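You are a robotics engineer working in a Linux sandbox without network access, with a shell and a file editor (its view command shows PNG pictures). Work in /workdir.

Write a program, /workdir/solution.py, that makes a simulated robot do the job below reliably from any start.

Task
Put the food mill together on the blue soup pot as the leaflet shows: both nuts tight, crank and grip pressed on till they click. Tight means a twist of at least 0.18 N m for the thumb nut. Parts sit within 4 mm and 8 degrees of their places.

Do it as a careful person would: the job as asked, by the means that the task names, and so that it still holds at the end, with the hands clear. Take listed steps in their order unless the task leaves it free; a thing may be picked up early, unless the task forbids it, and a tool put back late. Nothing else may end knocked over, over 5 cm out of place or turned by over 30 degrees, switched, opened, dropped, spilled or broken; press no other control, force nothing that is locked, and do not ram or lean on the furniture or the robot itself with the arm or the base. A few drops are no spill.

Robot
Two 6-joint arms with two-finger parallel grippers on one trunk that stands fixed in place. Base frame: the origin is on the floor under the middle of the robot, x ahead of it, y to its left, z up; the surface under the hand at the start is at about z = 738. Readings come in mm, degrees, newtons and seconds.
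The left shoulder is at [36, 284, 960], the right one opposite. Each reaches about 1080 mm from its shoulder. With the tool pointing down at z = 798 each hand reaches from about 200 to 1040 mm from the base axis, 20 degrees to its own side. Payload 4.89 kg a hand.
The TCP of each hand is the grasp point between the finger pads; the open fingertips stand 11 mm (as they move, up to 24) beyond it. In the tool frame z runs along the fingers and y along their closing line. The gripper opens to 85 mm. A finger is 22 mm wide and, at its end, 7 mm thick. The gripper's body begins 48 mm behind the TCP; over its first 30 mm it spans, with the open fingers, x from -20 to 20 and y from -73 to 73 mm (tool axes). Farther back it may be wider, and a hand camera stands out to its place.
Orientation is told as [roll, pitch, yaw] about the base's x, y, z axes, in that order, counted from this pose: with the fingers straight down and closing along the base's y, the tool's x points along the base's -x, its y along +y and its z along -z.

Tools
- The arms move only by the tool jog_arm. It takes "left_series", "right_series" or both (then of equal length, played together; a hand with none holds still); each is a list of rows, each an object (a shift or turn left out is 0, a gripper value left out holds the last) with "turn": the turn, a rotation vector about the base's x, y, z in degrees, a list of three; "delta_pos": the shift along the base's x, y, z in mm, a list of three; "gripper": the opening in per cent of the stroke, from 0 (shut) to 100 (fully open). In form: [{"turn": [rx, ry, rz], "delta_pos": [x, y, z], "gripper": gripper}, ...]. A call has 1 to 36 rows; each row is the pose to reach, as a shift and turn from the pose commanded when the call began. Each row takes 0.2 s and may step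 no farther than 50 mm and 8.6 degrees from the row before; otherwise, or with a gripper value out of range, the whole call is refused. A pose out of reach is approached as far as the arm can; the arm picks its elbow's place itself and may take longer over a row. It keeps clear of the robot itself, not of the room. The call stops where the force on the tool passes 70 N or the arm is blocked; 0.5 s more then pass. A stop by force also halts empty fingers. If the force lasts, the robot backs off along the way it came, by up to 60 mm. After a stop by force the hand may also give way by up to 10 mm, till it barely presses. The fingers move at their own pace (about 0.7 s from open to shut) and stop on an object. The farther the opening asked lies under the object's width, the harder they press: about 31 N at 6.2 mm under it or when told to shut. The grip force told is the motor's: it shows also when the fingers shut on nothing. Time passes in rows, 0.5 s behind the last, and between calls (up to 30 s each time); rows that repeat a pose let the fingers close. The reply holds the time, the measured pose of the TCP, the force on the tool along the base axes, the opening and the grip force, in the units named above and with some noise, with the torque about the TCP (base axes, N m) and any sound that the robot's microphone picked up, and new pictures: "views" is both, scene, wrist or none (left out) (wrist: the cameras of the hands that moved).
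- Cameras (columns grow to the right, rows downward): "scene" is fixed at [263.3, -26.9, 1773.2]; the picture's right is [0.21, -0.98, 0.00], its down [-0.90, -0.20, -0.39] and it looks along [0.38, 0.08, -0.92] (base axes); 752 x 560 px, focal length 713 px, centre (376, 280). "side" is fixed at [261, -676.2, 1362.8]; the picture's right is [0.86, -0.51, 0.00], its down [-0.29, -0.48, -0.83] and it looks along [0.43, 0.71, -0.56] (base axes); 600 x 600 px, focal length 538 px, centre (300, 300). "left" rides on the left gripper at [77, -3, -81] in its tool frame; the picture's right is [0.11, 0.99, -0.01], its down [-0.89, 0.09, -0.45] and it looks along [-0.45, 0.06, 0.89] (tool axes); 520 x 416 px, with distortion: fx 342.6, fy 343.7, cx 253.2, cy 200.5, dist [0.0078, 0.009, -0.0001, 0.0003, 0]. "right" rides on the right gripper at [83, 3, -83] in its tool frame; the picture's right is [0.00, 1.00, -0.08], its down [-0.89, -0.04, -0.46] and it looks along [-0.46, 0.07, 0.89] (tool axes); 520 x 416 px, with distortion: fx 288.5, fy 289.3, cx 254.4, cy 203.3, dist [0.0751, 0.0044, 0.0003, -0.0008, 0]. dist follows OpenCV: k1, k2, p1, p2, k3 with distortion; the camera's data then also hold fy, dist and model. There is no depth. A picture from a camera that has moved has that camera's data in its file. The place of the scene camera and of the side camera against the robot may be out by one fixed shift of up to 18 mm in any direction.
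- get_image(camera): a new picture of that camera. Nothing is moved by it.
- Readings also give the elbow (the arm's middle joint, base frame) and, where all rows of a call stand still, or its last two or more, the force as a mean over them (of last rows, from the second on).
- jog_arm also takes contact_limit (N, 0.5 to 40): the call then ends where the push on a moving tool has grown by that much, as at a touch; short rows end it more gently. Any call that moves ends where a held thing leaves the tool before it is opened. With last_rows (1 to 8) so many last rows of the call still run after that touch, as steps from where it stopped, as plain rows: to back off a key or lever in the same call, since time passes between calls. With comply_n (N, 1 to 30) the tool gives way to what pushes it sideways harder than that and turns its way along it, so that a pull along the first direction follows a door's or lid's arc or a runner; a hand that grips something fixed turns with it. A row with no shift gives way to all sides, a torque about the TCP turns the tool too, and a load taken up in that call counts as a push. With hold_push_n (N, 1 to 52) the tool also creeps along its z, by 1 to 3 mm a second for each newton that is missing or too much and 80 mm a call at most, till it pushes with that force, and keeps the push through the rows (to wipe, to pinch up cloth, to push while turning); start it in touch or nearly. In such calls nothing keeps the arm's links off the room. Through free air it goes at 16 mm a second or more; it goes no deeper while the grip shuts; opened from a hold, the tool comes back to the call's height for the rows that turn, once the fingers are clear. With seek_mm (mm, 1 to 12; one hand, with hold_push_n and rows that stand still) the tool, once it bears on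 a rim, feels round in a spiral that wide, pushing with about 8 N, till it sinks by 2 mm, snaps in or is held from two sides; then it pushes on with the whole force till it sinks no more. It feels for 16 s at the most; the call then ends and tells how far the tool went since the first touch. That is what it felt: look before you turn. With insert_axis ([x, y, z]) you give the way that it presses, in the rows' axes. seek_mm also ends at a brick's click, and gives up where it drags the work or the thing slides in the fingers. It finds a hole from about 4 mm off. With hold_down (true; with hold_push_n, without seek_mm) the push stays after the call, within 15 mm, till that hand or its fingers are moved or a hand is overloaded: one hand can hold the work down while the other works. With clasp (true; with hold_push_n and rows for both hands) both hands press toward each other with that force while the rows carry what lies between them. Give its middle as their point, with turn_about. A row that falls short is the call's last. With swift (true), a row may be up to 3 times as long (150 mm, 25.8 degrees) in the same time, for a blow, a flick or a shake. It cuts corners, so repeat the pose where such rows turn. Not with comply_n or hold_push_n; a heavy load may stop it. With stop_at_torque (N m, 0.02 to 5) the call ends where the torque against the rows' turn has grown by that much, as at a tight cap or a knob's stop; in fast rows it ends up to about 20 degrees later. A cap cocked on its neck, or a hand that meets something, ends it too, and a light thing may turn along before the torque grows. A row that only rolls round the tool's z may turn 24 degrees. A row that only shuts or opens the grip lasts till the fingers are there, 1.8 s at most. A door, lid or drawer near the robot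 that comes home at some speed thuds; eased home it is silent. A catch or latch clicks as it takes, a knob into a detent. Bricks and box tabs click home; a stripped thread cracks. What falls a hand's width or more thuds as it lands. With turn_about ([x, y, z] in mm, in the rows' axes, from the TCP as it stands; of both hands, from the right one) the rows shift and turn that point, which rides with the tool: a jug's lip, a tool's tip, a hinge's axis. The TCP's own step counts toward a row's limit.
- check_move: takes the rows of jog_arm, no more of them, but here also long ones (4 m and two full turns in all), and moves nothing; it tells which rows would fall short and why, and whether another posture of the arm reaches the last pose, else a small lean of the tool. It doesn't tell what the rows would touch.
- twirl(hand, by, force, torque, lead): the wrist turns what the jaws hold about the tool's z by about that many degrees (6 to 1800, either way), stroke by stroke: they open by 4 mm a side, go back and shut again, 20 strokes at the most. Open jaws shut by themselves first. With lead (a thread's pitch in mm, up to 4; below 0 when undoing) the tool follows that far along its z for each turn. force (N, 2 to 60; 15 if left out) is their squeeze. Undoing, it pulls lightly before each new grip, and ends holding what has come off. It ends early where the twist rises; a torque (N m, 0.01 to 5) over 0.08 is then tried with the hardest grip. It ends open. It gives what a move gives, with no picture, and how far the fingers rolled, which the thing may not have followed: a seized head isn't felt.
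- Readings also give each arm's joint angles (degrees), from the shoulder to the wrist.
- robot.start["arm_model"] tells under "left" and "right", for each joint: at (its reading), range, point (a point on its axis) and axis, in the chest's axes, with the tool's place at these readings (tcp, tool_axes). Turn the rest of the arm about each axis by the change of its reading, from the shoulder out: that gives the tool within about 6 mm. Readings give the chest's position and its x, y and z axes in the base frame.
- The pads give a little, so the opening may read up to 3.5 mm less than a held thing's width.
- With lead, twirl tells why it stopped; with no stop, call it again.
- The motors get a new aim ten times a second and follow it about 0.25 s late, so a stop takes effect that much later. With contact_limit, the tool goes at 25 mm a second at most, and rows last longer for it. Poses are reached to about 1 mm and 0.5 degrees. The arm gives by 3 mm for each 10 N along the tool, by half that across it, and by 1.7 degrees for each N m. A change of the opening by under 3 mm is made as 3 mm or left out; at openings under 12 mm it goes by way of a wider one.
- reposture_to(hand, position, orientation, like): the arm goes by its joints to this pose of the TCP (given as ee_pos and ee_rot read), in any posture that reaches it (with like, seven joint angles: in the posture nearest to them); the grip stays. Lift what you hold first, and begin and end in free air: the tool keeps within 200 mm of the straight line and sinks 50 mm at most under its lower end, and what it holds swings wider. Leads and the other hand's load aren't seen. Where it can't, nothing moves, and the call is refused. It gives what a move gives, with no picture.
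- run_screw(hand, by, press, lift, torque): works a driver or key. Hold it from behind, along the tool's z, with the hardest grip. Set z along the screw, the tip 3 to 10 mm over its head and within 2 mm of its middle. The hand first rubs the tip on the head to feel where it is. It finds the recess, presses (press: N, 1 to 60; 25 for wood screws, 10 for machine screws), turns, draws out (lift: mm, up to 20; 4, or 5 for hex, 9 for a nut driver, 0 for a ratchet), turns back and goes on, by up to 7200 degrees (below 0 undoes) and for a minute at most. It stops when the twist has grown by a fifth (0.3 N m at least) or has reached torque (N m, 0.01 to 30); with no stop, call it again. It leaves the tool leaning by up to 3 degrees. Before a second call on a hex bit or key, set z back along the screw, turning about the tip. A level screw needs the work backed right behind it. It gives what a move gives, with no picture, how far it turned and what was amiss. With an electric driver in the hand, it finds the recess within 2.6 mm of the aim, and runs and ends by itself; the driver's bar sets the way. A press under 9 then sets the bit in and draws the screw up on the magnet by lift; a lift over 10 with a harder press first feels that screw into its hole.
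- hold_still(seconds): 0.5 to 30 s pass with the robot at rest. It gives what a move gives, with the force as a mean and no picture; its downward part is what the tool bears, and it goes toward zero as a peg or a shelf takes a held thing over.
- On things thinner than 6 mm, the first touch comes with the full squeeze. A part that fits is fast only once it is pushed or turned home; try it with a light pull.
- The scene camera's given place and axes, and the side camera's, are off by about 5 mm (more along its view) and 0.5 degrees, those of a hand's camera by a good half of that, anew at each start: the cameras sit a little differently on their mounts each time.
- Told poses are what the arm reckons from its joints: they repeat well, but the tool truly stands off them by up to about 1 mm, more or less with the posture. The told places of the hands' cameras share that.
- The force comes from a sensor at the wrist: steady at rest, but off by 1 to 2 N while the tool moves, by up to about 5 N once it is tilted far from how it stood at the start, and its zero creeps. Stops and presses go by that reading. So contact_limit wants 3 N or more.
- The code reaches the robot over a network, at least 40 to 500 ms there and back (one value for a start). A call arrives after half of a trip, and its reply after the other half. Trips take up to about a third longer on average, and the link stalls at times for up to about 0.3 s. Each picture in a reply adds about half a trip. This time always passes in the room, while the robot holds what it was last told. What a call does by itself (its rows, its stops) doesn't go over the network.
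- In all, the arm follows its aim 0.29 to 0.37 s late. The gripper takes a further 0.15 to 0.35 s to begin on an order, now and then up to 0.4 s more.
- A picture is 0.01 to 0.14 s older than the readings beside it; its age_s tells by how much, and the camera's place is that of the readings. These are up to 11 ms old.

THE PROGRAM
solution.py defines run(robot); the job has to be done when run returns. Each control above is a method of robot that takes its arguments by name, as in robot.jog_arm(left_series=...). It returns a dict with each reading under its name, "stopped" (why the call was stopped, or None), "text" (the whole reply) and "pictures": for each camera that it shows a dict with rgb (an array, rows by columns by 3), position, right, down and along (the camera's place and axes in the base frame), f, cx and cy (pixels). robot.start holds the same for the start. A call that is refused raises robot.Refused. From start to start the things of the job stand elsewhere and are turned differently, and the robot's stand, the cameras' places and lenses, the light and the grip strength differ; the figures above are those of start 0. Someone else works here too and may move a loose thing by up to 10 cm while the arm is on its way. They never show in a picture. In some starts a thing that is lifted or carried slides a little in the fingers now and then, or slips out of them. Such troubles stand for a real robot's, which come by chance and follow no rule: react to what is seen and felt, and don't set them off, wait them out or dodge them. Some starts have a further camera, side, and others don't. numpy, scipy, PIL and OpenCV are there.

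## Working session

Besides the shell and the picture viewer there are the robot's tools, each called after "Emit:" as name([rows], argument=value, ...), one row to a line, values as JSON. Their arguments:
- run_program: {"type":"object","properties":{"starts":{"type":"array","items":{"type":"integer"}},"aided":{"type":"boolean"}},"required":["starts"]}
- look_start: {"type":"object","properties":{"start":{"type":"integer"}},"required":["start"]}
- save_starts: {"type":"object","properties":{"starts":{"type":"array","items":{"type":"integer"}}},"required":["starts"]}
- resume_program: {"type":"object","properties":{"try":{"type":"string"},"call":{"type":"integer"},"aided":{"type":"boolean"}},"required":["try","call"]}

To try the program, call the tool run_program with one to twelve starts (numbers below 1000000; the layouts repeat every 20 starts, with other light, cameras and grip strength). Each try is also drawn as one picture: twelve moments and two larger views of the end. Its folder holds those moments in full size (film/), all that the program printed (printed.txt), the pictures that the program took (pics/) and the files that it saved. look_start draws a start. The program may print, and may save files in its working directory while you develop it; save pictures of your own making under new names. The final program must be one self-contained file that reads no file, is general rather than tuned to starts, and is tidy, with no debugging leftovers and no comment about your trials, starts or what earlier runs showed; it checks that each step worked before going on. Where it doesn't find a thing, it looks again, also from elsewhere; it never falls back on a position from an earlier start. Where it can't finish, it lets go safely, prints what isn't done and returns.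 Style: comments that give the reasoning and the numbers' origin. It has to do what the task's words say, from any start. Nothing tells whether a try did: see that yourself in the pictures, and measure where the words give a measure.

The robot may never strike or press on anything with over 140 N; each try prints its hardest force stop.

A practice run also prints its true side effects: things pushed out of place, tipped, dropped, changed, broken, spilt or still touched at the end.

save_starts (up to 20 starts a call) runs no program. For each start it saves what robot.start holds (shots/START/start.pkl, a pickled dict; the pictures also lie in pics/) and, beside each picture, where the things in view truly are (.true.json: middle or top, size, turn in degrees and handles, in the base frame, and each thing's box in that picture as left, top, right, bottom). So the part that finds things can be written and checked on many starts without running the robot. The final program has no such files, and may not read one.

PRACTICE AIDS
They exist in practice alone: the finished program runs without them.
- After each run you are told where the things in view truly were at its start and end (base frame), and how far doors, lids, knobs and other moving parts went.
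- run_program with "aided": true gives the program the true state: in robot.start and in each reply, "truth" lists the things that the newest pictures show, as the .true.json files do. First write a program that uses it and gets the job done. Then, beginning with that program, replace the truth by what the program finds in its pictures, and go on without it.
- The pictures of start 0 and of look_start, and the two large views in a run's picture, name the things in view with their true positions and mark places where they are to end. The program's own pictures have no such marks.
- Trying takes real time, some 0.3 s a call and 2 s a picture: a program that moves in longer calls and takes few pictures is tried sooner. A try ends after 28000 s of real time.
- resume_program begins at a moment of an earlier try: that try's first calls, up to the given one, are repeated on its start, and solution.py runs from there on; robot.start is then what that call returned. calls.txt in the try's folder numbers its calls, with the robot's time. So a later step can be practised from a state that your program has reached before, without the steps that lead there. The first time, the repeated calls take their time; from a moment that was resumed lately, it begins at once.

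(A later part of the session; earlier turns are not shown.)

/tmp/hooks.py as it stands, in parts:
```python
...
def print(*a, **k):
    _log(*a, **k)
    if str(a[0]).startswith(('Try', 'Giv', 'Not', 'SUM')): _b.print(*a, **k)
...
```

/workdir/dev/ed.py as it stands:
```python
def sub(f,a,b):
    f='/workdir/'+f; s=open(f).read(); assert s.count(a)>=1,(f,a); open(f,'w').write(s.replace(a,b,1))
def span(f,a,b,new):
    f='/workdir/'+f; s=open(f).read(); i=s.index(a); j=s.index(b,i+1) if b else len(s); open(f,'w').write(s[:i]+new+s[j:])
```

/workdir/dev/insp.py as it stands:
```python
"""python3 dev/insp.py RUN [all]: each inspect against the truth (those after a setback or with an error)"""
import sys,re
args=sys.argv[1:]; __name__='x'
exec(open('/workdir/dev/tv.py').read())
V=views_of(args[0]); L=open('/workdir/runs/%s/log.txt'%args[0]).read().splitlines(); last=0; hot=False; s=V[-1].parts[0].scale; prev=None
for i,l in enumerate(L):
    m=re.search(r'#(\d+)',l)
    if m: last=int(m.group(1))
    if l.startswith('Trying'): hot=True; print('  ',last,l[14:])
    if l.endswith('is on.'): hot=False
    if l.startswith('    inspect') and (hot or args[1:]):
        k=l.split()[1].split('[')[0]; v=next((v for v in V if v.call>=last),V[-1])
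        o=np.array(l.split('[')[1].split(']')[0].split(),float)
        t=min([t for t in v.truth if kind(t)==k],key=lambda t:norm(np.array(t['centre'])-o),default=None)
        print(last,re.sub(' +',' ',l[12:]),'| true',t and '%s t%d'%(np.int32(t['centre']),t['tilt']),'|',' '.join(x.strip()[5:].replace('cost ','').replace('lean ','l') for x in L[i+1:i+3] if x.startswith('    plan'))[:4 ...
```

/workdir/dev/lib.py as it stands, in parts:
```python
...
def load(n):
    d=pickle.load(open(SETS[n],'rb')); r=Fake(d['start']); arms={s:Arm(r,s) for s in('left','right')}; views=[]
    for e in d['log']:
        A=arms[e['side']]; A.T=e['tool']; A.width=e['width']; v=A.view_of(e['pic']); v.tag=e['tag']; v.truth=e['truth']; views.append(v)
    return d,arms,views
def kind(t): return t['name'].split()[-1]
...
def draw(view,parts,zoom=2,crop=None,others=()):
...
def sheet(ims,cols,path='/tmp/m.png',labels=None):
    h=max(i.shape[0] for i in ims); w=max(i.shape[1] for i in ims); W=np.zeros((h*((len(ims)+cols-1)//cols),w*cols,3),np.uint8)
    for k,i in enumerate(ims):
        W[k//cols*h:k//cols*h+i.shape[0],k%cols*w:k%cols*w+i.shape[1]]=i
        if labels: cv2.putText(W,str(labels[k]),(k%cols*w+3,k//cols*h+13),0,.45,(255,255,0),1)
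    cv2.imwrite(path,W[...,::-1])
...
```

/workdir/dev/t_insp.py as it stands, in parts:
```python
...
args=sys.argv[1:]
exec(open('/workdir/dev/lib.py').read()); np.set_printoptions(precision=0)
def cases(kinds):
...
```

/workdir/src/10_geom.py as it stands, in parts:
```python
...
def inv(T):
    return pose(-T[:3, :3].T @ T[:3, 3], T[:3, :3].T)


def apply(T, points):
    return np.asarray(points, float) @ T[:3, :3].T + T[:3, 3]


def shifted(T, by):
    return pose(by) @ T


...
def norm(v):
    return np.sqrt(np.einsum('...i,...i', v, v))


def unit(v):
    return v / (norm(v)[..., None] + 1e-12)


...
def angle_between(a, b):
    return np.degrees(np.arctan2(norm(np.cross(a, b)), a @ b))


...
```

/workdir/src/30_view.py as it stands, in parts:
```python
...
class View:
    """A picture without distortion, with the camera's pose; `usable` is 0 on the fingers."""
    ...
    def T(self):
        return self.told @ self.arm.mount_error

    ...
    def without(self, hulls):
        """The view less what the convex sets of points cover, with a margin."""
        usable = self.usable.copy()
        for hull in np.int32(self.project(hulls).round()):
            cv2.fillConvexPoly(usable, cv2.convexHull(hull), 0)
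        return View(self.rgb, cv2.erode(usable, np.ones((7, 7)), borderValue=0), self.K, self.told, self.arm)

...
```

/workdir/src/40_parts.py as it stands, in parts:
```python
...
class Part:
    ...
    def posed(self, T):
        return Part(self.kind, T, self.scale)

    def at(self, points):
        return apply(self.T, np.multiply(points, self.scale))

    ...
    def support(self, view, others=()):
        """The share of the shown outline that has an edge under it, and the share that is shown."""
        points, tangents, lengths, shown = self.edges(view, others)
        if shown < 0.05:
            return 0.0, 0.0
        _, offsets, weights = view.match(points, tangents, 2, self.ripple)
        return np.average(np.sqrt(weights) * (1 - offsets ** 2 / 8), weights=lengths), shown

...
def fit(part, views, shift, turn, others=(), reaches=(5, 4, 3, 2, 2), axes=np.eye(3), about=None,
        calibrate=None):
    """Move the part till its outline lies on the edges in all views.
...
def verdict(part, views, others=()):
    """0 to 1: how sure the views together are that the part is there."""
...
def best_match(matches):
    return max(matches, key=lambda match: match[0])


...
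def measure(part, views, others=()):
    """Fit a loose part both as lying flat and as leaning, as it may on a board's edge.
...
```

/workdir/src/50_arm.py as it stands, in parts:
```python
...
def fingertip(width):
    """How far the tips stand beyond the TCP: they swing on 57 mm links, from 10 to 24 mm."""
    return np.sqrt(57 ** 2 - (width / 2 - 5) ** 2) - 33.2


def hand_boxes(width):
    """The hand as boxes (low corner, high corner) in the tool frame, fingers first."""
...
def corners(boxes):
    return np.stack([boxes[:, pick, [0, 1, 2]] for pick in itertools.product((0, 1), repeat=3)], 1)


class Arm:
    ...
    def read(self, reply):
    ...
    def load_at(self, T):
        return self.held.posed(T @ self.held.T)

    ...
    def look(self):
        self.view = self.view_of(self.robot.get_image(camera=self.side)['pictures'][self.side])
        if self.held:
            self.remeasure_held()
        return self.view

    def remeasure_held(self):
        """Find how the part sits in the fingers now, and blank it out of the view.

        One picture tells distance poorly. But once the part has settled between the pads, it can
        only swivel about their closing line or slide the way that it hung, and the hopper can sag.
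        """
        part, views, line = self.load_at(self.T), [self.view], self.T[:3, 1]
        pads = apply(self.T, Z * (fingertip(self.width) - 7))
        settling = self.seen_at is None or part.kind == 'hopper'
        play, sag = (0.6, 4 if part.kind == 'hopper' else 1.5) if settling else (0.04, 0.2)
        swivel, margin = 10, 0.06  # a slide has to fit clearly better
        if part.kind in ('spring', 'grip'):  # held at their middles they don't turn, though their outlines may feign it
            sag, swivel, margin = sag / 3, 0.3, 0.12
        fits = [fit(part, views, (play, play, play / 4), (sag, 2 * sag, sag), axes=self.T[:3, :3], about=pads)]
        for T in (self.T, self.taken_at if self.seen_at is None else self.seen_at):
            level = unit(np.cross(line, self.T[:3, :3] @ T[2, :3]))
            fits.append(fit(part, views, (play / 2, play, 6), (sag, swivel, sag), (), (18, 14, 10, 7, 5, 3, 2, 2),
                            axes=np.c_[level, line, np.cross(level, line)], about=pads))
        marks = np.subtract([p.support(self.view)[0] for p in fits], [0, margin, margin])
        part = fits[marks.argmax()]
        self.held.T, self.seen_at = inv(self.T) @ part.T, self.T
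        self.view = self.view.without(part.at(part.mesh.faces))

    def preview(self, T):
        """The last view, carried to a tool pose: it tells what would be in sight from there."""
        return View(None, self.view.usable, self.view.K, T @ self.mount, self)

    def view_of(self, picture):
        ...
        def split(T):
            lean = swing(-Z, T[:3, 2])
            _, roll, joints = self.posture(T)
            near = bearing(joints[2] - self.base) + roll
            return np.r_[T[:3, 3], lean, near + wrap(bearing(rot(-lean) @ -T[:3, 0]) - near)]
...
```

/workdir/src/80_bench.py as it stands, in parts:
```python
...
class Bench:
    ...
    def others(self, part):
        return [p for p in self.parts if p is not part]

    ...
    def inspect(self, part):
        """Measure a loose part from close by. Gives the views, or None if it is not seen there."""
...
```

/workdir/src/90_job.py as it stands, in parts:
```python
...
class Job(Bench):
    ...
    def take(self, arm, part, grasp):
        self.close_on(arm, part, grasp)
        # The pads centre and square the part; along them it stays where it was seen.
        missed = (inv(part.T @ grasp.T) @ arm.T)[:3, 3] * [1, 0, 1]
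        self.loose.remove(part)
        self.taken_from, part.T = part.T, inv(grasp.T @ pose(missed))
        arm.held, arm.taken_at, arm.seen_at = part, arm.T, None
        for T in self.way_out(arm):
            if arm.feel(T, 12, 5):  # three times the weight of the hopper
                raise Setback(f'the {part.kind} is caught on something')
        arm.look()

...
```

View /workdir/runs/026_start164/film.png

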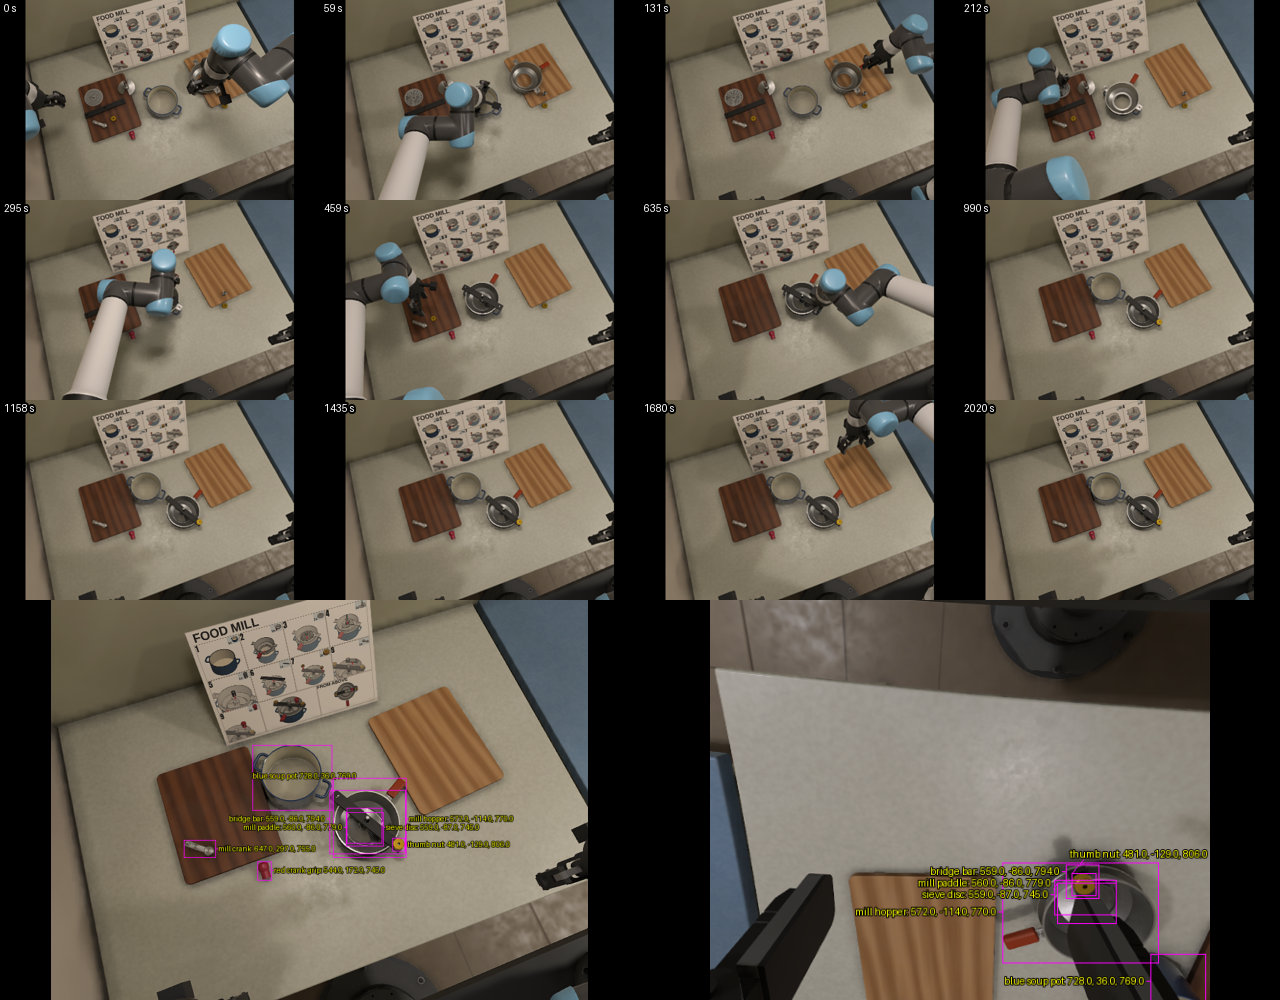

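```bash
cd /workdir && cat > dev/lg.sh <<'EOF'
#!/bin/bash
# dev/lg.sh RUN 'regex' before after : condensed log around the first match
grep -v "search\|contact_limit': 7} ->   \|twirl\|CLEAR_HANDS\|DRAW_NEARER\|0.00/0.00$" /workdir/runs/$1/log.txt | sed -e "s/: the force on the tool changed by as[a-z ]*/ /" -e "s/{'stopped.*//" -e "s/jog_arm //" -e "s/'contact_limit': //" -e "s/  */ /g" | cut -c1-150 | grep -m1 -B$3 -A$4 -E "$2"
EOF
chmod +x dev/lg.sh; dev/lg.sh 026_start168 "PLACE.*grip" 0 62
```

```text
PLACE #460 t=1302 cpu=81 grip
LOCATE #460 t=1302 cpu=81 grip[637.2 220. 752.2] y-82.5 t77.7
 inspect grip[637.5 220.1 752.4] y-73.9 t82.0 0.87
 plan left cost 29 lean 40
TAKE #469 t=0 cpu=86 left grip[637.5 220.1 752.4] y-73.9 t82.0
 follow #472 grip True d [ 0.9 0.5 -0.1] [0. 0. 0.] 0.94/1.00
 #473 {5} -> pos [605.0, 200.7, 769.5] F [-1.9, -0.7, 0.8] w 38.4 
 #475 {12} -> pos [605.0, 201.2, 794.0] F [-1.5, -0.7, -0.4] w 26.5 
 held #476 grip shift [-0.7 -0.4 -0.1] turn [-0. 0.1 -0. ] sup 0.97/0.69
INSERT #476 t=0 cpu=86 left
 held #478 grip shift [-0. -0. -0.] turn [-0. 0. -0.] sup 0.93/0.66
 held #480 grip shift [-0. 0. -0.] turn [0. 0. 0.] sup 0.77/0.66
 refit #480 hopper [723.1 -80.1] -111.7 d [ 0.4 -0.6] -0.2 0.80/0.69
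 follow #480 crank True d [1.1 0.2 0. ] [ 0. 0. -0.5] 0.62/1.00 0.82/0.94
 held #484 grip shift [ 3.1 0. -3.7] turn [ 0. -0. 0.] sup 0.78/0.56
 refit #484 hopper [722.9 -79.4] -111.7 d [-0.2 0.7] -0.0 0.78/0.07
 follow #484 crank True d [0. 0. 0.] [0. 0. 0.] 0.75/0.41
 #486 {4} -> stopped in row 4 (left hand) [708.8, -120.1, 915.4] F [0.9, -1.2, 2.6] w 25.8 
 #487 {'hold_push_n': 6, 'seek_mm': 3, 'insert_axis': [0, 0, -1]} -> pos [710.5, -121.3, 914.6] F [1.3, -0.4, 4.6] w 25.8 {'the left tool went since t
 #488 {20} -> pos [710.1, -121.7, 936.0] F [1.1, -0.7, 0.2] w 25.8 
 held #490 grip shift [-3.6 0. 4.3] turn [0. 0. 0.] sup 0.82/0.62
 held #493 grip shift [-0. 0. -0.] turn [0. 0. 0.] sup 0.78/0.66
 refit #493 hopper [723.6 -81.3] -111.6 d [ 0.4 -1.3] 0.1 0.84/0.70
 follow #493 crank True d [0.3 0.3 0. ] [ 0. 0. -0.7] 0.67/1.00 0.81/0.96
 held #497 grip shift [ 13.7 -0. -16.4] turn [-0. -0. 0.] sup 0.46/0.50
 refit #497 hopper [723.3 -80.5] -111.7 d [-0.2 0.9] -0.1 0.78/0.06
 follow #497 crank True d [0. 0. 0.] [0. 0. 0.] 0.73/0.44
Trying again: the left arm fell short.
PUT_DOWN #498 t=1402 cpu=88 left
 #500 {} -> thud pos [621.1, 213.0, 903.1] F [-2.0, -1.2, 0.7] w 34.3 
 #501 {10} -> pos [609.4, 206.0, 917.6] F [-0.9, -0.4, 0.1] w 34.3 
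LOOK_AT_MILL #503 t=1414 cpu=88
 refit #506 hopper [723. -80.3] -111.8 d [-0.6 1. ] -0.2 0.81/0.68
PLACE #506 t=0 cpu=88 grip
LOCATE #506 t=0 cpu=88 grip[637.6 222.6 890.8] y-72.0 t82.9
 refit #509 hopper [723.9 -81.6] -111.4 d [ 0.9 -1.3] 0.4 0.73/0.49
 follow #509 grip False d [0. 0. 0.] [0. 0. 0.] 0.06/1.00
LOOK_AT_MILL #511 t=0 cpu=89
 refit #516 hopper [723.3 -80.7] -111.6 d [-0.7 0.9] -0.2 0.80/1.38
 inspect grip[370.4 427.5 743.3] y-122.4 t82.0 0.86
 plan left cost 31 lean 20
TAKE #535 t=0 cpu=98 left grip[370.4 427.5 743.3] y-122.4 t82.0
 follow #538 grip True d [-0. 1.2 -0.7] [ 0. 0. -0.] 0.93/1.00
 #539 {5} -> pos [399.0, 397.5, 761.5] F [-0.6, -1.0, -1.0] w 38.1 
 #541 {12} -> pos [399.1, 397.3, 786.3] F [-0.8, -0.4, -1.5] w 25.5 
 held #542 grip shift [-0.5 1.2 -0. ] turn [-0.2 -0.5 -0.1] sup 0.94/0.73
INSERT #542 t=0 cpu=99 left
 held #544 grip shift [-0. 0. -0.] turn [-0. -0. -0.] sup 0.90/0.73
 held #546 grip shift [-0. -0. -0.] turn [ 0. -0. -0.] sup 0.90/0.73
 refit #546 hopper [723.3 -80.4] -111.8 d [-0. 0.2] -0.2 0.78/0.53
 follow #546 crank False d [0. 0. 0.] [0. 0. 0.] 0.28/1.00 0.28/0.99
 held #550 grip shift [-0. 0. -0.] turn [-0. -0. -0.] sup 0.90/0.73
 refit #550 hopper [723.4 -80.2] -112.0 d [0.1 0.2] -0.2 0.76/0.33
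 follow #550 crank False d [0. 0. 0.] [0. 0. 0.] 0.30/0.95
 #552 {4} -> stopped in row 14 (left hand) [692.9, -120.1, 905.2] F [0.1, -0.4, 1.2] w 25.5 
 #554 {10} -> pos [688.2, -115.8, 923.9] F [0.8, 0.2, 0.3] w 33.3 
CONFIRM #556 t=1543 cpu=99 left grip[ 703.4 -128.3 860.6] y-81.8 t0.2
 refit #560 hopper [723.2 -80.1] -111.8 d [-0.2 0.2] 0.2 0.80/1.22
 confirm 0.21/2.00 grip[ 703.1 -127.9 861.7] y-81.7 t0.1
 built False grip[ 703.4 -128.3 860.6] y-81.8 t0.2
Trying again: the grip does not sit in its place.
LOOK_AT_MILL #560 t=0 cpu=100
 refit #563 hopper [723.3 -80.3] -111.6 d [ 0.1 -0.3] 0.2 0.82/0.65
```

```bash
cd /workdir && dev/lg.sh 026_start163 "calib" 0 2; dev/lg.sh 026_start163 "PLACE.*spring" 0 12; python3 dev/insp.py 026_start163 all | head -24
```

```text
 calib pot[790.5 24.7 742.3] y-105.8 t0.0 s 0.9469 [ 2.2 2.1 -4.8] 0.80
CALIBRATE #34 t=64 cpu=9 right pot[790.5 24.7 742.3] y-105.8 t0.0
 calib pot[790.9 24. 743.2] y-105.6 t0.1 s 0.9438 [-4.4 0.2 -2.1] 0.82
PLACE #191 t=0 cpu=69 spring
LOCATE #191 t=0 cpu=69 spring[651.5 374.5 752. ] y-127.1 t0.0
 follow #194 spring False d [0. 0. 0.] [0. 0. 0.] 0.00/1.00
 inspect spring[606.2 419.8 755.6] y39.1 t90.0 0.70
 plan None
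RELAY #200 t=0 cpu=73 spring[606.2 419.8 755.6] y39.1 t90.0
 plan left cost 45 lean 60
TAKE #200 t=0 cpu=74 left spring[606.2 419.8 755.6] y39.1 t90.0
 follow #203 spring True d [-1.6 -0.3 -0.2] [0. 0. 0.] 0.72/1.00
 #204 {5} -> pos [587.3, 435.4, 779.5] F [0.3, 0.2, 0.4] w 28.4 
Trying again: the fingers shut to 0 mm, which is not the spring.
 #207 {10} -> pos [577.5, 440.3, 796.5] F [0.1, 0.2, -0.1] w 16.0 
LOOK_AT_MILL #209 t=462 cpu=74
51 hopper[827.4 329.4 751.5] y162.5 t0.2 0.77 | true [837 358 789] t0 | left 5 l18
   63 the hopper has slipped out of the fingers.
71 hopper[718. 341.7 752. ] y123.6 t0.3 0.81 | true [744 359 789] t0 | left 6 l18
108 disc[ 833.8 -174.5 752.7] y3.6 t0.0 0.86 | true [ 834 -174  762] t0 | right 6 l0
141 paddle[ 896.5 -367.6 747.9] y-117.2 t7.7 0.81 | true [ 896 -372  789] t8 | right 2 l0
   150 the paddle has slipped out of the fingers.
165 paddle[ 833.7 -186.9 752.4] y-67.8 t0.2 0.83 | true [ 834 -186  793] t0 | right 3 l0
199 spring[606.2 419.8 755.6] y39.1 t90.0 0.70 | true [600 427 752] t90 | None
   204 the fingers shut to 0 mm, which is not the spring.
218 spring[608.1 420.5 755.5] y-145.6 t90.0 0.64 | true [602 429 751] t90 | None
   223 the fingers shut to 0 mm, which is not the spring.
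237 spring[606. 418.2 756.5] y-148.6 t90.0 0.64 | true [601 427 751] t90 | None
   242 the fingers shut to 0 mm, which is not the spring.
256 spring[607.9 416.8 758.8] y-157.3 t90.0 0.61 | true [603 427 752] t90 | None
279 spring[522.7 -6.2 743.1] y-150.7 t0.0 0.84 | true [522  -6 756] t180 | left 10 l0
315 bar[ 717.9 -241.9 752.5] y99.6 t0.1 0.86 | true [ 718 -241  757] t0 | right 4 l0
   320 the fingers shut to 0 mm, which is not the bar.
336 bar[ 773.9 -242.9 753. ] y99.1 t0.0 0.87 | true [ 774 -242  757] t0 | right 4 l0
371 nut[ 656.8 -380.1 742.8] y-92.9 t0.0 0.85 | true [ 657 -379  750] t0 | right 2 l0
435 nut[ 671.4 -337.8 752.2] y-146.2 t2.8 0.84 | true [ 672 -337  760] t0 | None
457 nut[518.4 -0.1 742.8] y-121.2 t0.0 0.88 | true [518   1 750] t0 | left 3 l0
524 crank[ 618.4 -165.2 752.1] y-60.4 t0.0 0.78 | true [ 631 -187  764] t0 | right 4 l0
573 grip[615.6 252.3 761.6] y-25.4 t82.0 0.90 | true [630 239 765] t81 | left 32 l40
```

```bash
cd /workdir && python3 dev/tv.py 026_start168 480 509 grip crank | cut -c1-150; cp /tmp/v.png /tmp/v1.png; python3 dev/tv.py 026_start163 194 203 spring;  awk '/#497/{c=1} /#503/{c=0} c' runs/026_start168/log.txt | cut -c1-150; sed -n '496,503p' runs/026_start168/calls.txt
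```

```text
480 l [618. -29. 932.] crank[ 713 -102  864] y-112 t0 grip[612 -38 912] y79 t6
484 l [ 709. -120.  926.] crank[ 713 -102  864] y-112 t0 grip[ 704 -129  907] y79 t5
490 l [739. -30. 925.] crank[ 713 -103  864] y-112 t0 grip[733 -39 905] y80 t6
493 l [619. -30. 926.] crank[ 713 -103  864] y-112 t0 grip[613 -39 907] y80 t6
497 l [ 710. -121.  927.] crank[ 713 -103  864] y-112 t0 grip[ 703 -132  910] y81 t7
506 r [710. -89. 967.] crank[707 -99 864] y-130 t0 grip[384 415 746] y-115 t81
509 l [ 615.  248. 1077.] crank[707 -99 864] y-130 t0 grip[384 415 746] y-115 t81
194 l [633. 382. 969.] spring[600 427 752] y40 t90
197 l [613. 416. 820.] spring[600 427 752] y40 t90
200 l [623. 439. 817.] spring[600 427 752] y40 t90
203 l [566. 447. 818.] spring[600 427 752] y40 t90
    held #497 grip shift [ 13.7  -0.  -16.4] turn [-0. -0.  0.] sup 0.46/0.50
    refit #497 hopper [723.3 -80.5] -111.7 d [-0.2  0.9] -0.1 0.78/0.06
    follow #497 crank True d [0. 0. 0.] [0. 0. 0.] 0.73/0.44
Trying again: the left arm fell short.
CLEAR_HANDS #498 t=1402 cpu=88
PUT_DOWN #498 t=1402 cpu=88 left
      #500 jog_arm {} ->  thud pos [621.1, 213.0, 903.1] F [-2.0, -1.2, 0.7] w 34.3 
      #501 jog_arm {'contact_limit': 10} ->   pos [609.4, 206.0, 917.6] F [-0.9, -0.4, 0.1] w 34.3 
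496 1398.4 s hold_still
497 1398.7 s get_image
498 1401.9 s jog_arm
499 1406.1 s jog_arm
500 1408.0 s jog_arm
501 1409.9 s jog_arm
502 1411.2 s jog_arm
503 1413.5 s jog_arm
```

View /tmp/v1.png

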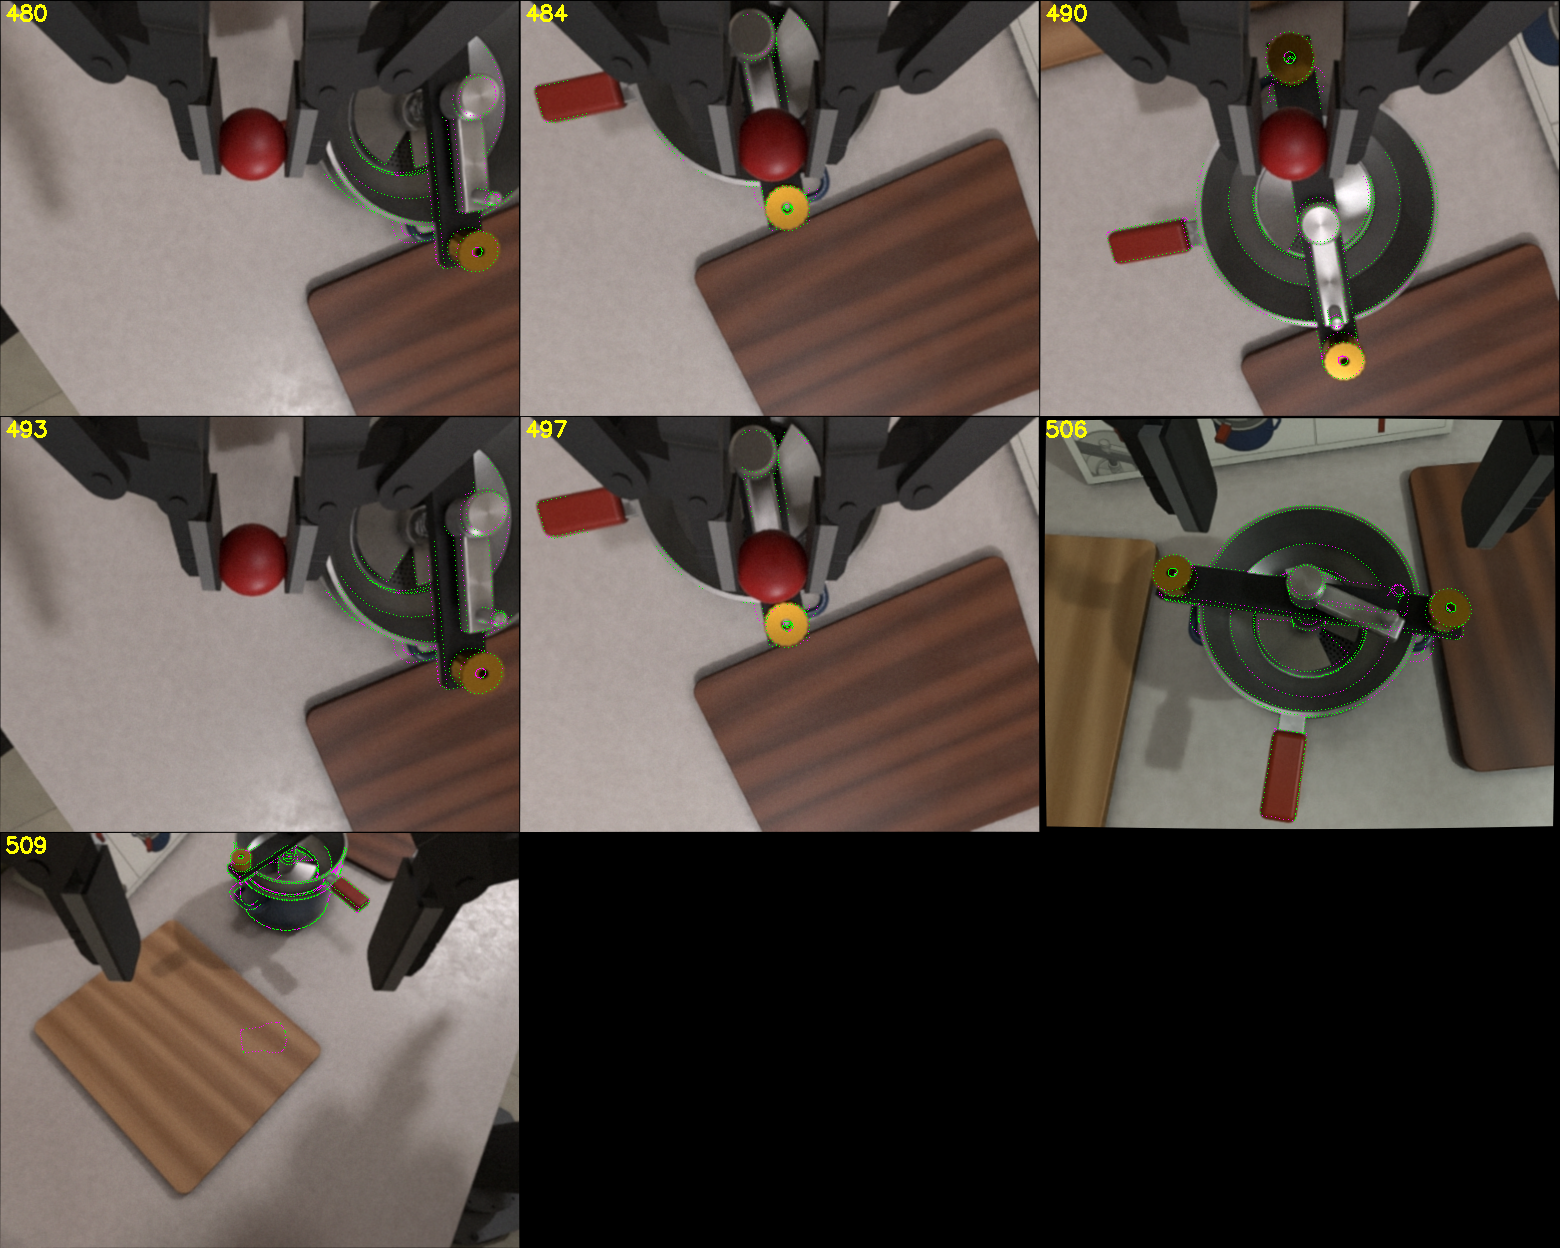

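View /tmp/v.png

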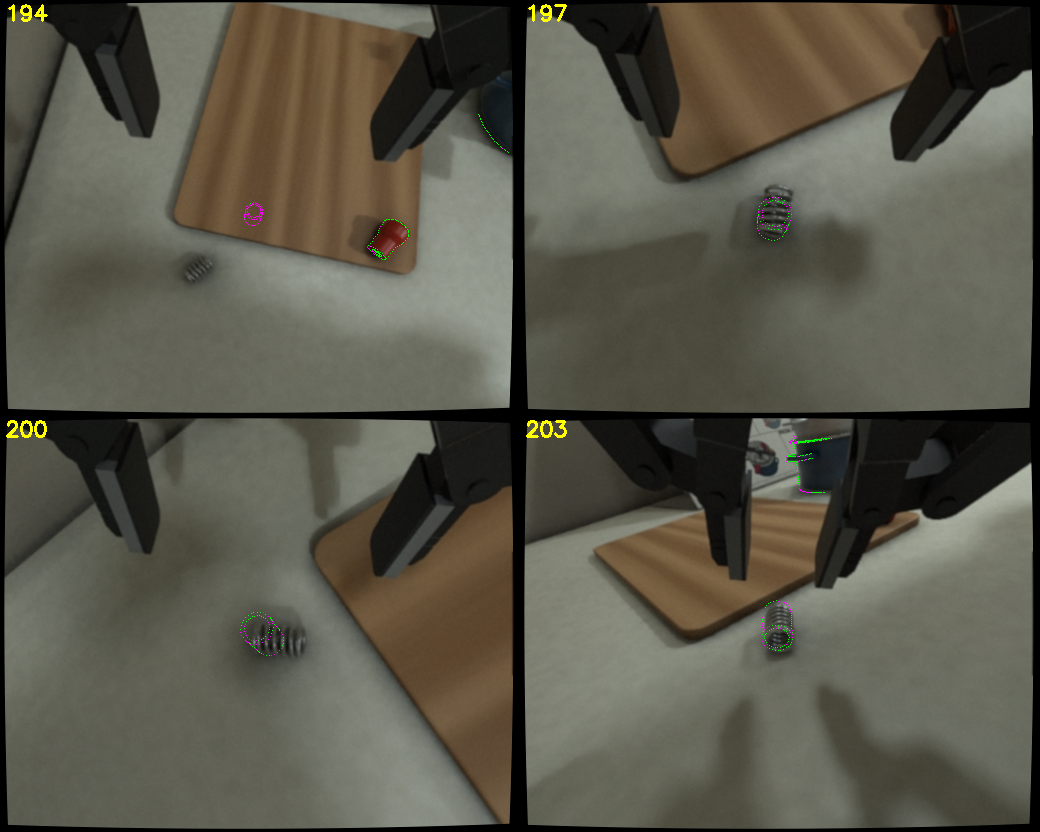

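```bash
cd /workdir && cat > dev/heldset.py <<'EOF'
"""collect held sequences from aided runs -> /tmp/heldset_PREFIX.pkl; print true in-hand motions"""
import sys,glob,pickle,re
args=sys.argv[1:]
exec(open('/workdir/dev/lib.py').read()); np.set_printoptions(precision=0)
for pre in args:
  out=[]
  for f in sorted(glob.glob('/workdir/runs/%s_*/views.pkl'%pre)):
    V=pickle.load(open(f,'rb'))['views']; seqs=[]; key=None
    for v in V:
        a=v['state']['arms'][v['side']=='right']
        if not a['held']: continue
        if key!=a['taken_at'].tobytes(): key=a['taken_at'].tobytes(); seqs.append([])
        seqs[-1].append(v)
    for s in seqs:
        P=[]; name=f.split('/')[-2].replace('_start','/')
        for v in s:
            a=v['state']['arms'][v['side']=='right']; p=Part(*a['held']); c=apply(v['tool'],p.centre)
            t=min([t for t in v['truth'] if kind(t)==p.kind],key=lambda t:norm(t['centre']-c),default=None)
            v['true']=t if t and norm(t['centre']-c)<40 else None
            if v['true']: P.append((v['call'],apply(inv(v['tool']),np.array(t['centre'])),p.centre,t.get('tilt',0),p.posed(v['tool']@p.T).tilt,-v['tool'][2,:3]))
        moved=False
        for a,b in zip(P,P[1:]):
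            if p.kind!='hopper' and (norm(b[1]-a[1])>2.3 or norm(b[2]-a[2])>2.3):
                moved=True; print(name,b[0],p.kind,'true',np.int32((b[1]-a[1]).round()),'seen',np.int32((b[2]-a[2]).round()),'tilt err %.0f>%.0f'%(a[4]-a[3],b[4]-b[3]),'g',np.int32((b[5]*10).round()))
        out.append(dict(name='%s:%d'%(name,s[0]['call']),kind=p.kind,moved=moved,views=[dict(v,truth=None) for v in s]))
  pickle.dump(out,open('/tmp/heldset_%s.pkl'%pre,'wb')); print(pre,len(out))
EOF
python3 dev/heldset.py 015 021 022 024 026; grep -h "follow .*\(disc\|paddle\|crank\) False" -B2 runs/02[1246]*/log.txt | grep -A2 "held" | grep follow | cut -c1-100
```

```text
015/10 151 paddle true [-1  1 -1] seen [ 0  0 -3] tilt err 0>-0 g [ 0  0 10]
015/10 213 bar true [0 1 4] seen [0 0 4] tilt err 1>-0 g [ 0  0 10]
015/10 312 nut true [1 0 3] seen [0 0 2] tilt err -3>-1 g [ 1  0 10]
015/12 219 bar true [1 0 7] seen [-1  0  7] tilt err 0>1 g [ 0  0 10]
015/19 259 bar true [0 0 3] seen [0 0 2] tilt err 1>-0 g [ 0  0 10]
015/3 98 disc true [-1  0  0] seen [ 0  0 -3] tilt err 1>8 g [ 0  0 10]
015/3 101 disc true [1 0 0] seen [0 0 3] tilt err 8>-1 g [ 0  0 10]
015/7 151 paddle true [-1  0  4] seen [0 0 4] tilt err 0>0 g [ 0  0 10]
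015 75
021/105 448 crank true [1 0 1] seen [0 0 3] tilt err 1>2 g [ 0  0 10]
021/107 207 bar true [-1  0  3] seen [0 0 5] tilt err -1>1 g [ 0  0 10]
021/113 137 paddle true [0 0 7] seen [0 0 7] tilt err -1>1 g [ 0  0 10]
021/113 305 nut true [ 0 -1  2] seen [0 0 3] tilt err 0>0 g [ 0  0 10]
021/116 203 spring true [0 0 1] seen [-2  0  7] tilt err -1>-15 g [-3  0 10]
021/116 216 spring true [ 0 -1 -2] seen [-1  0 -1] tilt err -14>-3 g [-2  0 10]
021/118 419 grip true [ 1 -1  0] seen [ 2  0 -2] tilt err -11>-10 g [-7  0  8]
021/118 423 grip true [0 1 0] seen [-2  0  2] tilt err -10>-10 g [-6  0  8]
021 73
022/128 417 grip true [-1  0  0] seen [ 2  0 -1] tilt err -0>5 g [-6  0  8]
022/130 331 nut true [0 1 4] seen [0 0 3] tilt err 1>0 g [ 0  0 10]
022 113
024/140 573 nut true [0 1 3] seen [0 0 3] tilt err -4>-3 g [ 1  0 10]
024/148 239 spring true [-1  1 -3] seen [ 0  0 -2] tilt err 0>0 g [ 0  0 10]
024/148 379 nut true [-1  0  3] seen [0 0 2] tilt err 0>1 g [ 0  0 10]
024 41
026/162 101 disc true [1 1 6] seen [0 0 7] tilt err 1>0 g [ 0  0 10]
026/162 138 paddle true [0 1 4] seen [0 0 4] tilt err 1>-1 g [ 0  0 10]
026/164 103 disc true [0 0 8] seen [0 0 9] tilt err -0>0 g [ 0  0 10]
026/164 371 nut true [ 7  0 -1] seen [1 0 5] tilt err -3>-5 g [ 1  0 10]
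026/165 133 paddle true [0 0 4] seen [0 0 3] tilt err 0>0 g [ 0  0 10]
026/165 136 paddle true [0 0 3] seen [0 0 3] tilt err 0>0 g [ 0  0 10]
026/168 361 nut true [ 0 -1  3] seen [0 0 3] tilt err 0>2 g [ 0  0 10]
026/168 484 grip true [ 0 -1  0] seen [ 3  0 -4] tilt err -6>-5 g [-6  0  8]
026/168 490 grip true [0 0 1] seen [-4  0  4] tilt err -5>-6 g [-6  0  8]
026/168 497 grip true [ 3 -1  0] seen [ 14   0 -16] tilt err -6>-7 g [-6  0  8]
026/169 201 bar true [0 0 3] seen [0 0 4] tilt err 1>-1 g [ 0  0 10]
026/170 133 paddle true [-1  1  3] seen [0 0 0] tilt err 0>1 g [ 0  0 10]
026/170 143 paddle true [1 1 0] seen [0 0 4] tilt err -1>0 g [ 0  0 10]
026/170 213 bar true [0 0 3] seen [0 0 3] tilt err 1>-0 g [ 0  0 10]
026 121
    follow #546 crank False d [0. 0. 0.] [0. 0. 0.] 0.28/1.00 0.28/0.99
    follow #550 crank False d [0. 0. 0.] [0. 0. 0.] 0.30/0.95
```

```bash
cd /workdir && cp src/50_arm.py /tmp/arm_old.py && cat > /tmp/e.py <<'EOF'
exec(open('/workdir/dev/ed.py').read())
span('src/50_arm.py',"    def remeasure_held","    def preview",'''    def remeasure_held(self):
        """Find how the part sits in the fingers now, and blank it out of the view.

        One picture tells distance poorly. But once the part has settled between the pads, it can
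        only swivel about their closing line or slide along them, mostly the way that it hung, and
        the hopper can sag. The longer or the odder a slide, the better it has to fit.
        """
        part, views, line = self.load_at(self.T), [self.view], self.T[:3, 1]
        pads = apply(self.T, Z * (fingertip(self.width) - 7))
        settling = self.seen_at is None or part.kind == 'hopper'
        play, sag = (0.6, 4 if part.kind == 'hopper' else 1.5) if settling else (0.04, 0.2)
        swivel, doubt = 10, 0.012
        if part.kind in ('spring', 'grip'):  # held at their middles they don't turn, though their outlines may feign it
            sag, swivel, doubt = sag / 3, 0.3, 0.03
        stays = fit(part, views, (play, play, play / 4), (sag, 2 * sag, sag), axes=self.T[:3, :3], about=pads)
        matches = [(stays.support(self.view)[0], stays)]
        hung = self.T[:3, :3] @ (self.taken_at if self.seen_at is None else self.seen_at)[2, :3]
        for way, oddness in ((Z, 0), (hung, 0), (np.cross(line, pads - self.view.eye), 0.15)):
            level = unit(np.cross(line, way))
            slid = fit(part, views, (play / 2, play, 6), (sag, swivel, sag), (), (18, 14, 10, 7, 5, 3, 2, 2),
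                       axes=np.c_[level, line, np.cross(level, line)], about=pads)
            matches.append((slid.support(self.view)[0] - oddness - doubt * (3 + norm(slid.centre - part.centre)), slid))
        part = best_match(matches)[1]
        self.held.T, self.seen_at = inv(self.T) @ part.T, self.T
        self.view = self.view.without(part.at(part.mesh.faces))

''')
EOF
python3 /tmp/e.py; cat > dev/t_held.py <<'EOF'
"""python3 dev/t_held.py ARMFILE : replay remeasure_held on the sequences in which something moved"""
import sys,textwrap
args=sys.argv[1:]
exec(open('/workdir/dev/lib.py').read())
src=open(args[0]).read(); ns={}; exec(textwrap.dedent(src[src.index('    def remeasure_held'):src.index('    def preview')]),globals(),ns); f=ns['remeasure_held']
E={}
for p in sorted(glob.glob('/tmp/heldset_*.pkl')):
  for s in pickle.load(open(p,'rb')):
    if not (s['moved'] or (s['kind'] in args and '026' in p)): continue
    A=Arm.__new__(Arm); o=[]
    for i,v in enumerate(s['views']):
        a=v['state']['arms'][v['side']=='right']
        if not i: A.__dict__.update(a); A.held=Part(*a['held']); continue
        im=cv2.imdecode(v['png'],-1); w=View(im[...,:3].copy(),np.uint8(im[...,:3].sum(2)>0),v['K'],v['told'],A)
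        A.T,A.width=v['tool'],v['width']; A.view=w.without(apply(A.T,corners(hand_boxes(A.width)[:7]))); f(A)
        if v['true']:
            e=A.load_at(A.T).centre-v['true']['centre']; E.setdefault(s['kind'],[]).append((norm(e[:2]),abs(e[2])))
            if norm(e[:2])>2.2 and s['kind']!='hopper' or abs(e[2])>3: o.append('%d:%.0f/%.0f'%(v['call'],norm(e[:2]),e[2]))
    if o: print(s['name'],s['kind'],*o)
for k,e in E.items(): print(k,len(e),np.mean(e,0),end=' | ')
EOF
(python3 dev/t_held.py /tmp/arm_old.py grip spring hopper > /tmp/a.txt 2>&1 & python3 dev/t_held.py src/50_arm.py grip spring hopper > /tmp/b.txt 2>&1; wait); cat /tmp/a.txt; echo; echo NEW; cat /tmp/b.txt
```

```text
015/3:96 disc 98:1/3
021/118:415 grip 417:2/-0
026/164:369 nut 371:7/-6 374:7/-5
026/168:476 grip 493:1/-4 497:3/16
026/170:129 paddle 133:1/5 137:1/5
paddle 21 [0.74 1.18] | bar 18 [0.61 0.73] | nut 20 [1.38 0.92] | disc 9 [0.78 0.6 ] | crank 3 [1.22 2.29] | spring 51 [0.85 0.87] | grip 45 [0.77 1.23] | hopper 36 [0.82 0.87] | 
NEW
015/3:96 disc 98:1/3
015/7:149 paddle 151:1/5
021/118:415 grip 417:2/-0
026/164:369 nut 371:5/-3 374:5/-3
026/168:476 grip 497:0/-5
026/170:129 paddle 133:1/5 137:1/5
paddle 21 [0.75 1.37] | bar 18 [0.61 0.73] | nut 20 [1.16 0.77] | disc 9 [0.77 0.61] | crank 3 [1.22 2.29] | spring 51 [0.85 0.87] | grip 45 [0.7  0.95] | hopper 36 [0.82 0.87] | 
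```

```bash
cd /workdir && python3 dev/mkset.py 026; cat > /tmp/p.py <<'EOF'
import sys; sys.argv=['x']; __name__='x'
exec(open('/workdir/dev/t_insp.py').read())
ims=[]
for c,job,p,V in cases(['spring']):
    if not c['truth'] or not 30<c['truth']['tilt']<150: continue
    job.inspect(p); o=job.others(p); t=np.array(c['truth']['centre'])
    print(c['name'],'%.2f'%verdict(p,V,o),p.centre-t,'foot %.1f'%(p.bottom-job.room.table),'ang %.0f'%angle_between(V[0].eye-t,V[1].eye-t),end=' ')
    s=sum(unit(v.eye-p.centre) for v in V)
    for lv in (0,10):
        q=p.posed(shifted(p.T,s/s[2]*(job.room.table+lv-p.bottom))); m,q=measure(q,V,o); print('| %.2f'%m,q.centre-t,end=' ')
    m,q=measure(p.posed(shifted(p.T,t-p.centre)),V,o); print('| true %.2f'%m,q.centre-t)
    if '163' in c['name'] and len(ims)<8: ims+=[draw(v,[x],4,300) for x in (p,q) for v in V]
sheet(ims,4)
EOF
python3 /tmp/p.py
```

```text
026 124
015/7:199 0.75 [ 1.  1. -1.] foot 9.2 ang 40 | 0.54 [ 3. -0. -8.] | 0.76 [ 1.  1. -1.] | true 0.69 [-0.  2. -0.]
015/7:217 0.74 [ 1.  2. -2.] foot 8.0 ang 37 | 0.70 [ 3.  4. -7.] | 0.74 [ 1.  2. -2.] | true 0.69 [0. 1. 1.]
015/7:223 0.77 [2. 2. 1.] foot 10.4 ang 41 | 0.54 [ 3.  0. -8.] | 0.77 [2. 2. 1.] | true 0.72 [0. 2. 1.]
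015/7:283 0.79 [1. 1. 1.] foot 10.6 ang 37 | 0.65 [  2.   3. -10.] | 0.79 [1. 1. 1.] | true 0.77 [ 0.  1. -1.]
017/13:237 0.67 [-0.  1.  3.] foot 12.4 ang 40 | 0.49 [  1.   1. -12.] | 0.67 [-0.  1.  3.] | true 0.63 [ 0. -0. -0.]
017/13:243 0.74 [ 0. -0. -0.] foot 8.9 ang 41 | 0.50 [ 1. -2. -9.] | 0.74 [0. 0. 0.] | true 0.72 [ 0. -0. -1.]
017/13:251 0.70 [0. 1. 0.] foot 9.6 ang 39 | 0.61 [ 2.  1. -8.] | 0.69 [1. 2. 0.] | true 0.69 [0. 1. 0.]
017/14:293 0.65 [ 1. -0. -1.] foot 10.1 ang 42 | 0.49 [  1.  -2. -12.] | 0.63 [ 0. -1. -1.] | true 0.63 [ 0. -1. -1.]
017/14:301 0.63 [ 1. -1. -1.] foot 10.0 ang 41 | 0.47 [-0. -2. -9.] | 0.63 [ 1. -1. -1.] | true 0.61 [ 1. -0. -1.]
017/14:307 0.70 [ 1. -0.  0.] foot 11.1 ang 39 | 0.45 [  1.  -1. -11.] | 0.69 [ 1. -0.  0.] | true 0.69 [ 1. -0.  0.]
017/15:326 0.71 [ 0. -0. -0.] foot 0.0 ang 29 | 0.79 [ 0. -0. -2.] | 0.63 [1. 2. 5.] | true 0.79 [ 0. -0. -2.]
017/15:336 0.84 [ 1.  0. -1.] foot 0.0 ang 52 | 0.85 [ 1.  0. -1.] | 0.68 [1. 0. 7.] | true 0.85 [ 1.  0. -1.]
017/15:346 0.82 [ 1.  0. -0.] foot 0.0 ang 51 | 0.82 [ 1.  0. -1.] | 0.66 [1. 0. 7.] | true 0.82 [ 1.  0. -1.]
017/16:233 0.67 [  0.   1. -10.] foot 0.1 ang 32 | 0.67 [  0.   1. -10.] | 0.56 [-0.  2.  2.] | true 0.66 [-0.  0.  2.]
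017/16:239 0.67 [-0.  0.  1.] foot 11.0 ang 36 | 0.53 [ 1. -2. -8.] | 0.66 [-0.  0.  1.] | true 0.66 [-0.  0.  1.]
017/16:247 0.70 [-1.  0.  0.] foot 10.3 ang 32 | 0.61 [-1. -2. -9.] | 0.69 [-1. -0. -1.] | true 0.69 [-1.  0. -0.]
024/140:251 0.68 [ 0.  1. -1.] foot 10.3 ang 31 | 0.57 [  2.   1. -11.] | 0.68 [ 0.  1. -1.] | true 0.68 [ 0.  1. -1.]
026/163:200 0.70 [-2.  3.  4.] foot 4.7 ang 34 | 0.60 [-1.  3. -2.] | 0.59 [-2.  3. 11.] | true 0.73 [-0.  0. -2.]
026/163:219 0.64 [-1.  2.  4.] foot 4.5 ang 36 | 0.62 [-1.  2. -1.] | 0.55 [-2.  1. 11.] | true 0.67 [ 0. -0. -1.]
026/163:238 0.64 [-2.  2.  5.] foot 5.5 ang 36 | 0.59 [-1.  2. -0.] | 0.56 [-2.  2. 11.] | true 0.64 [-1. -0. -1.]
026/163:257 0.61 [-0.  2.  7.] foot 7.8 ang 36 | 0.60 [0. 2. 1.] | 0.62 [-0.  2.  7.] | true 0.62 [ 0. -0. -1.]
```

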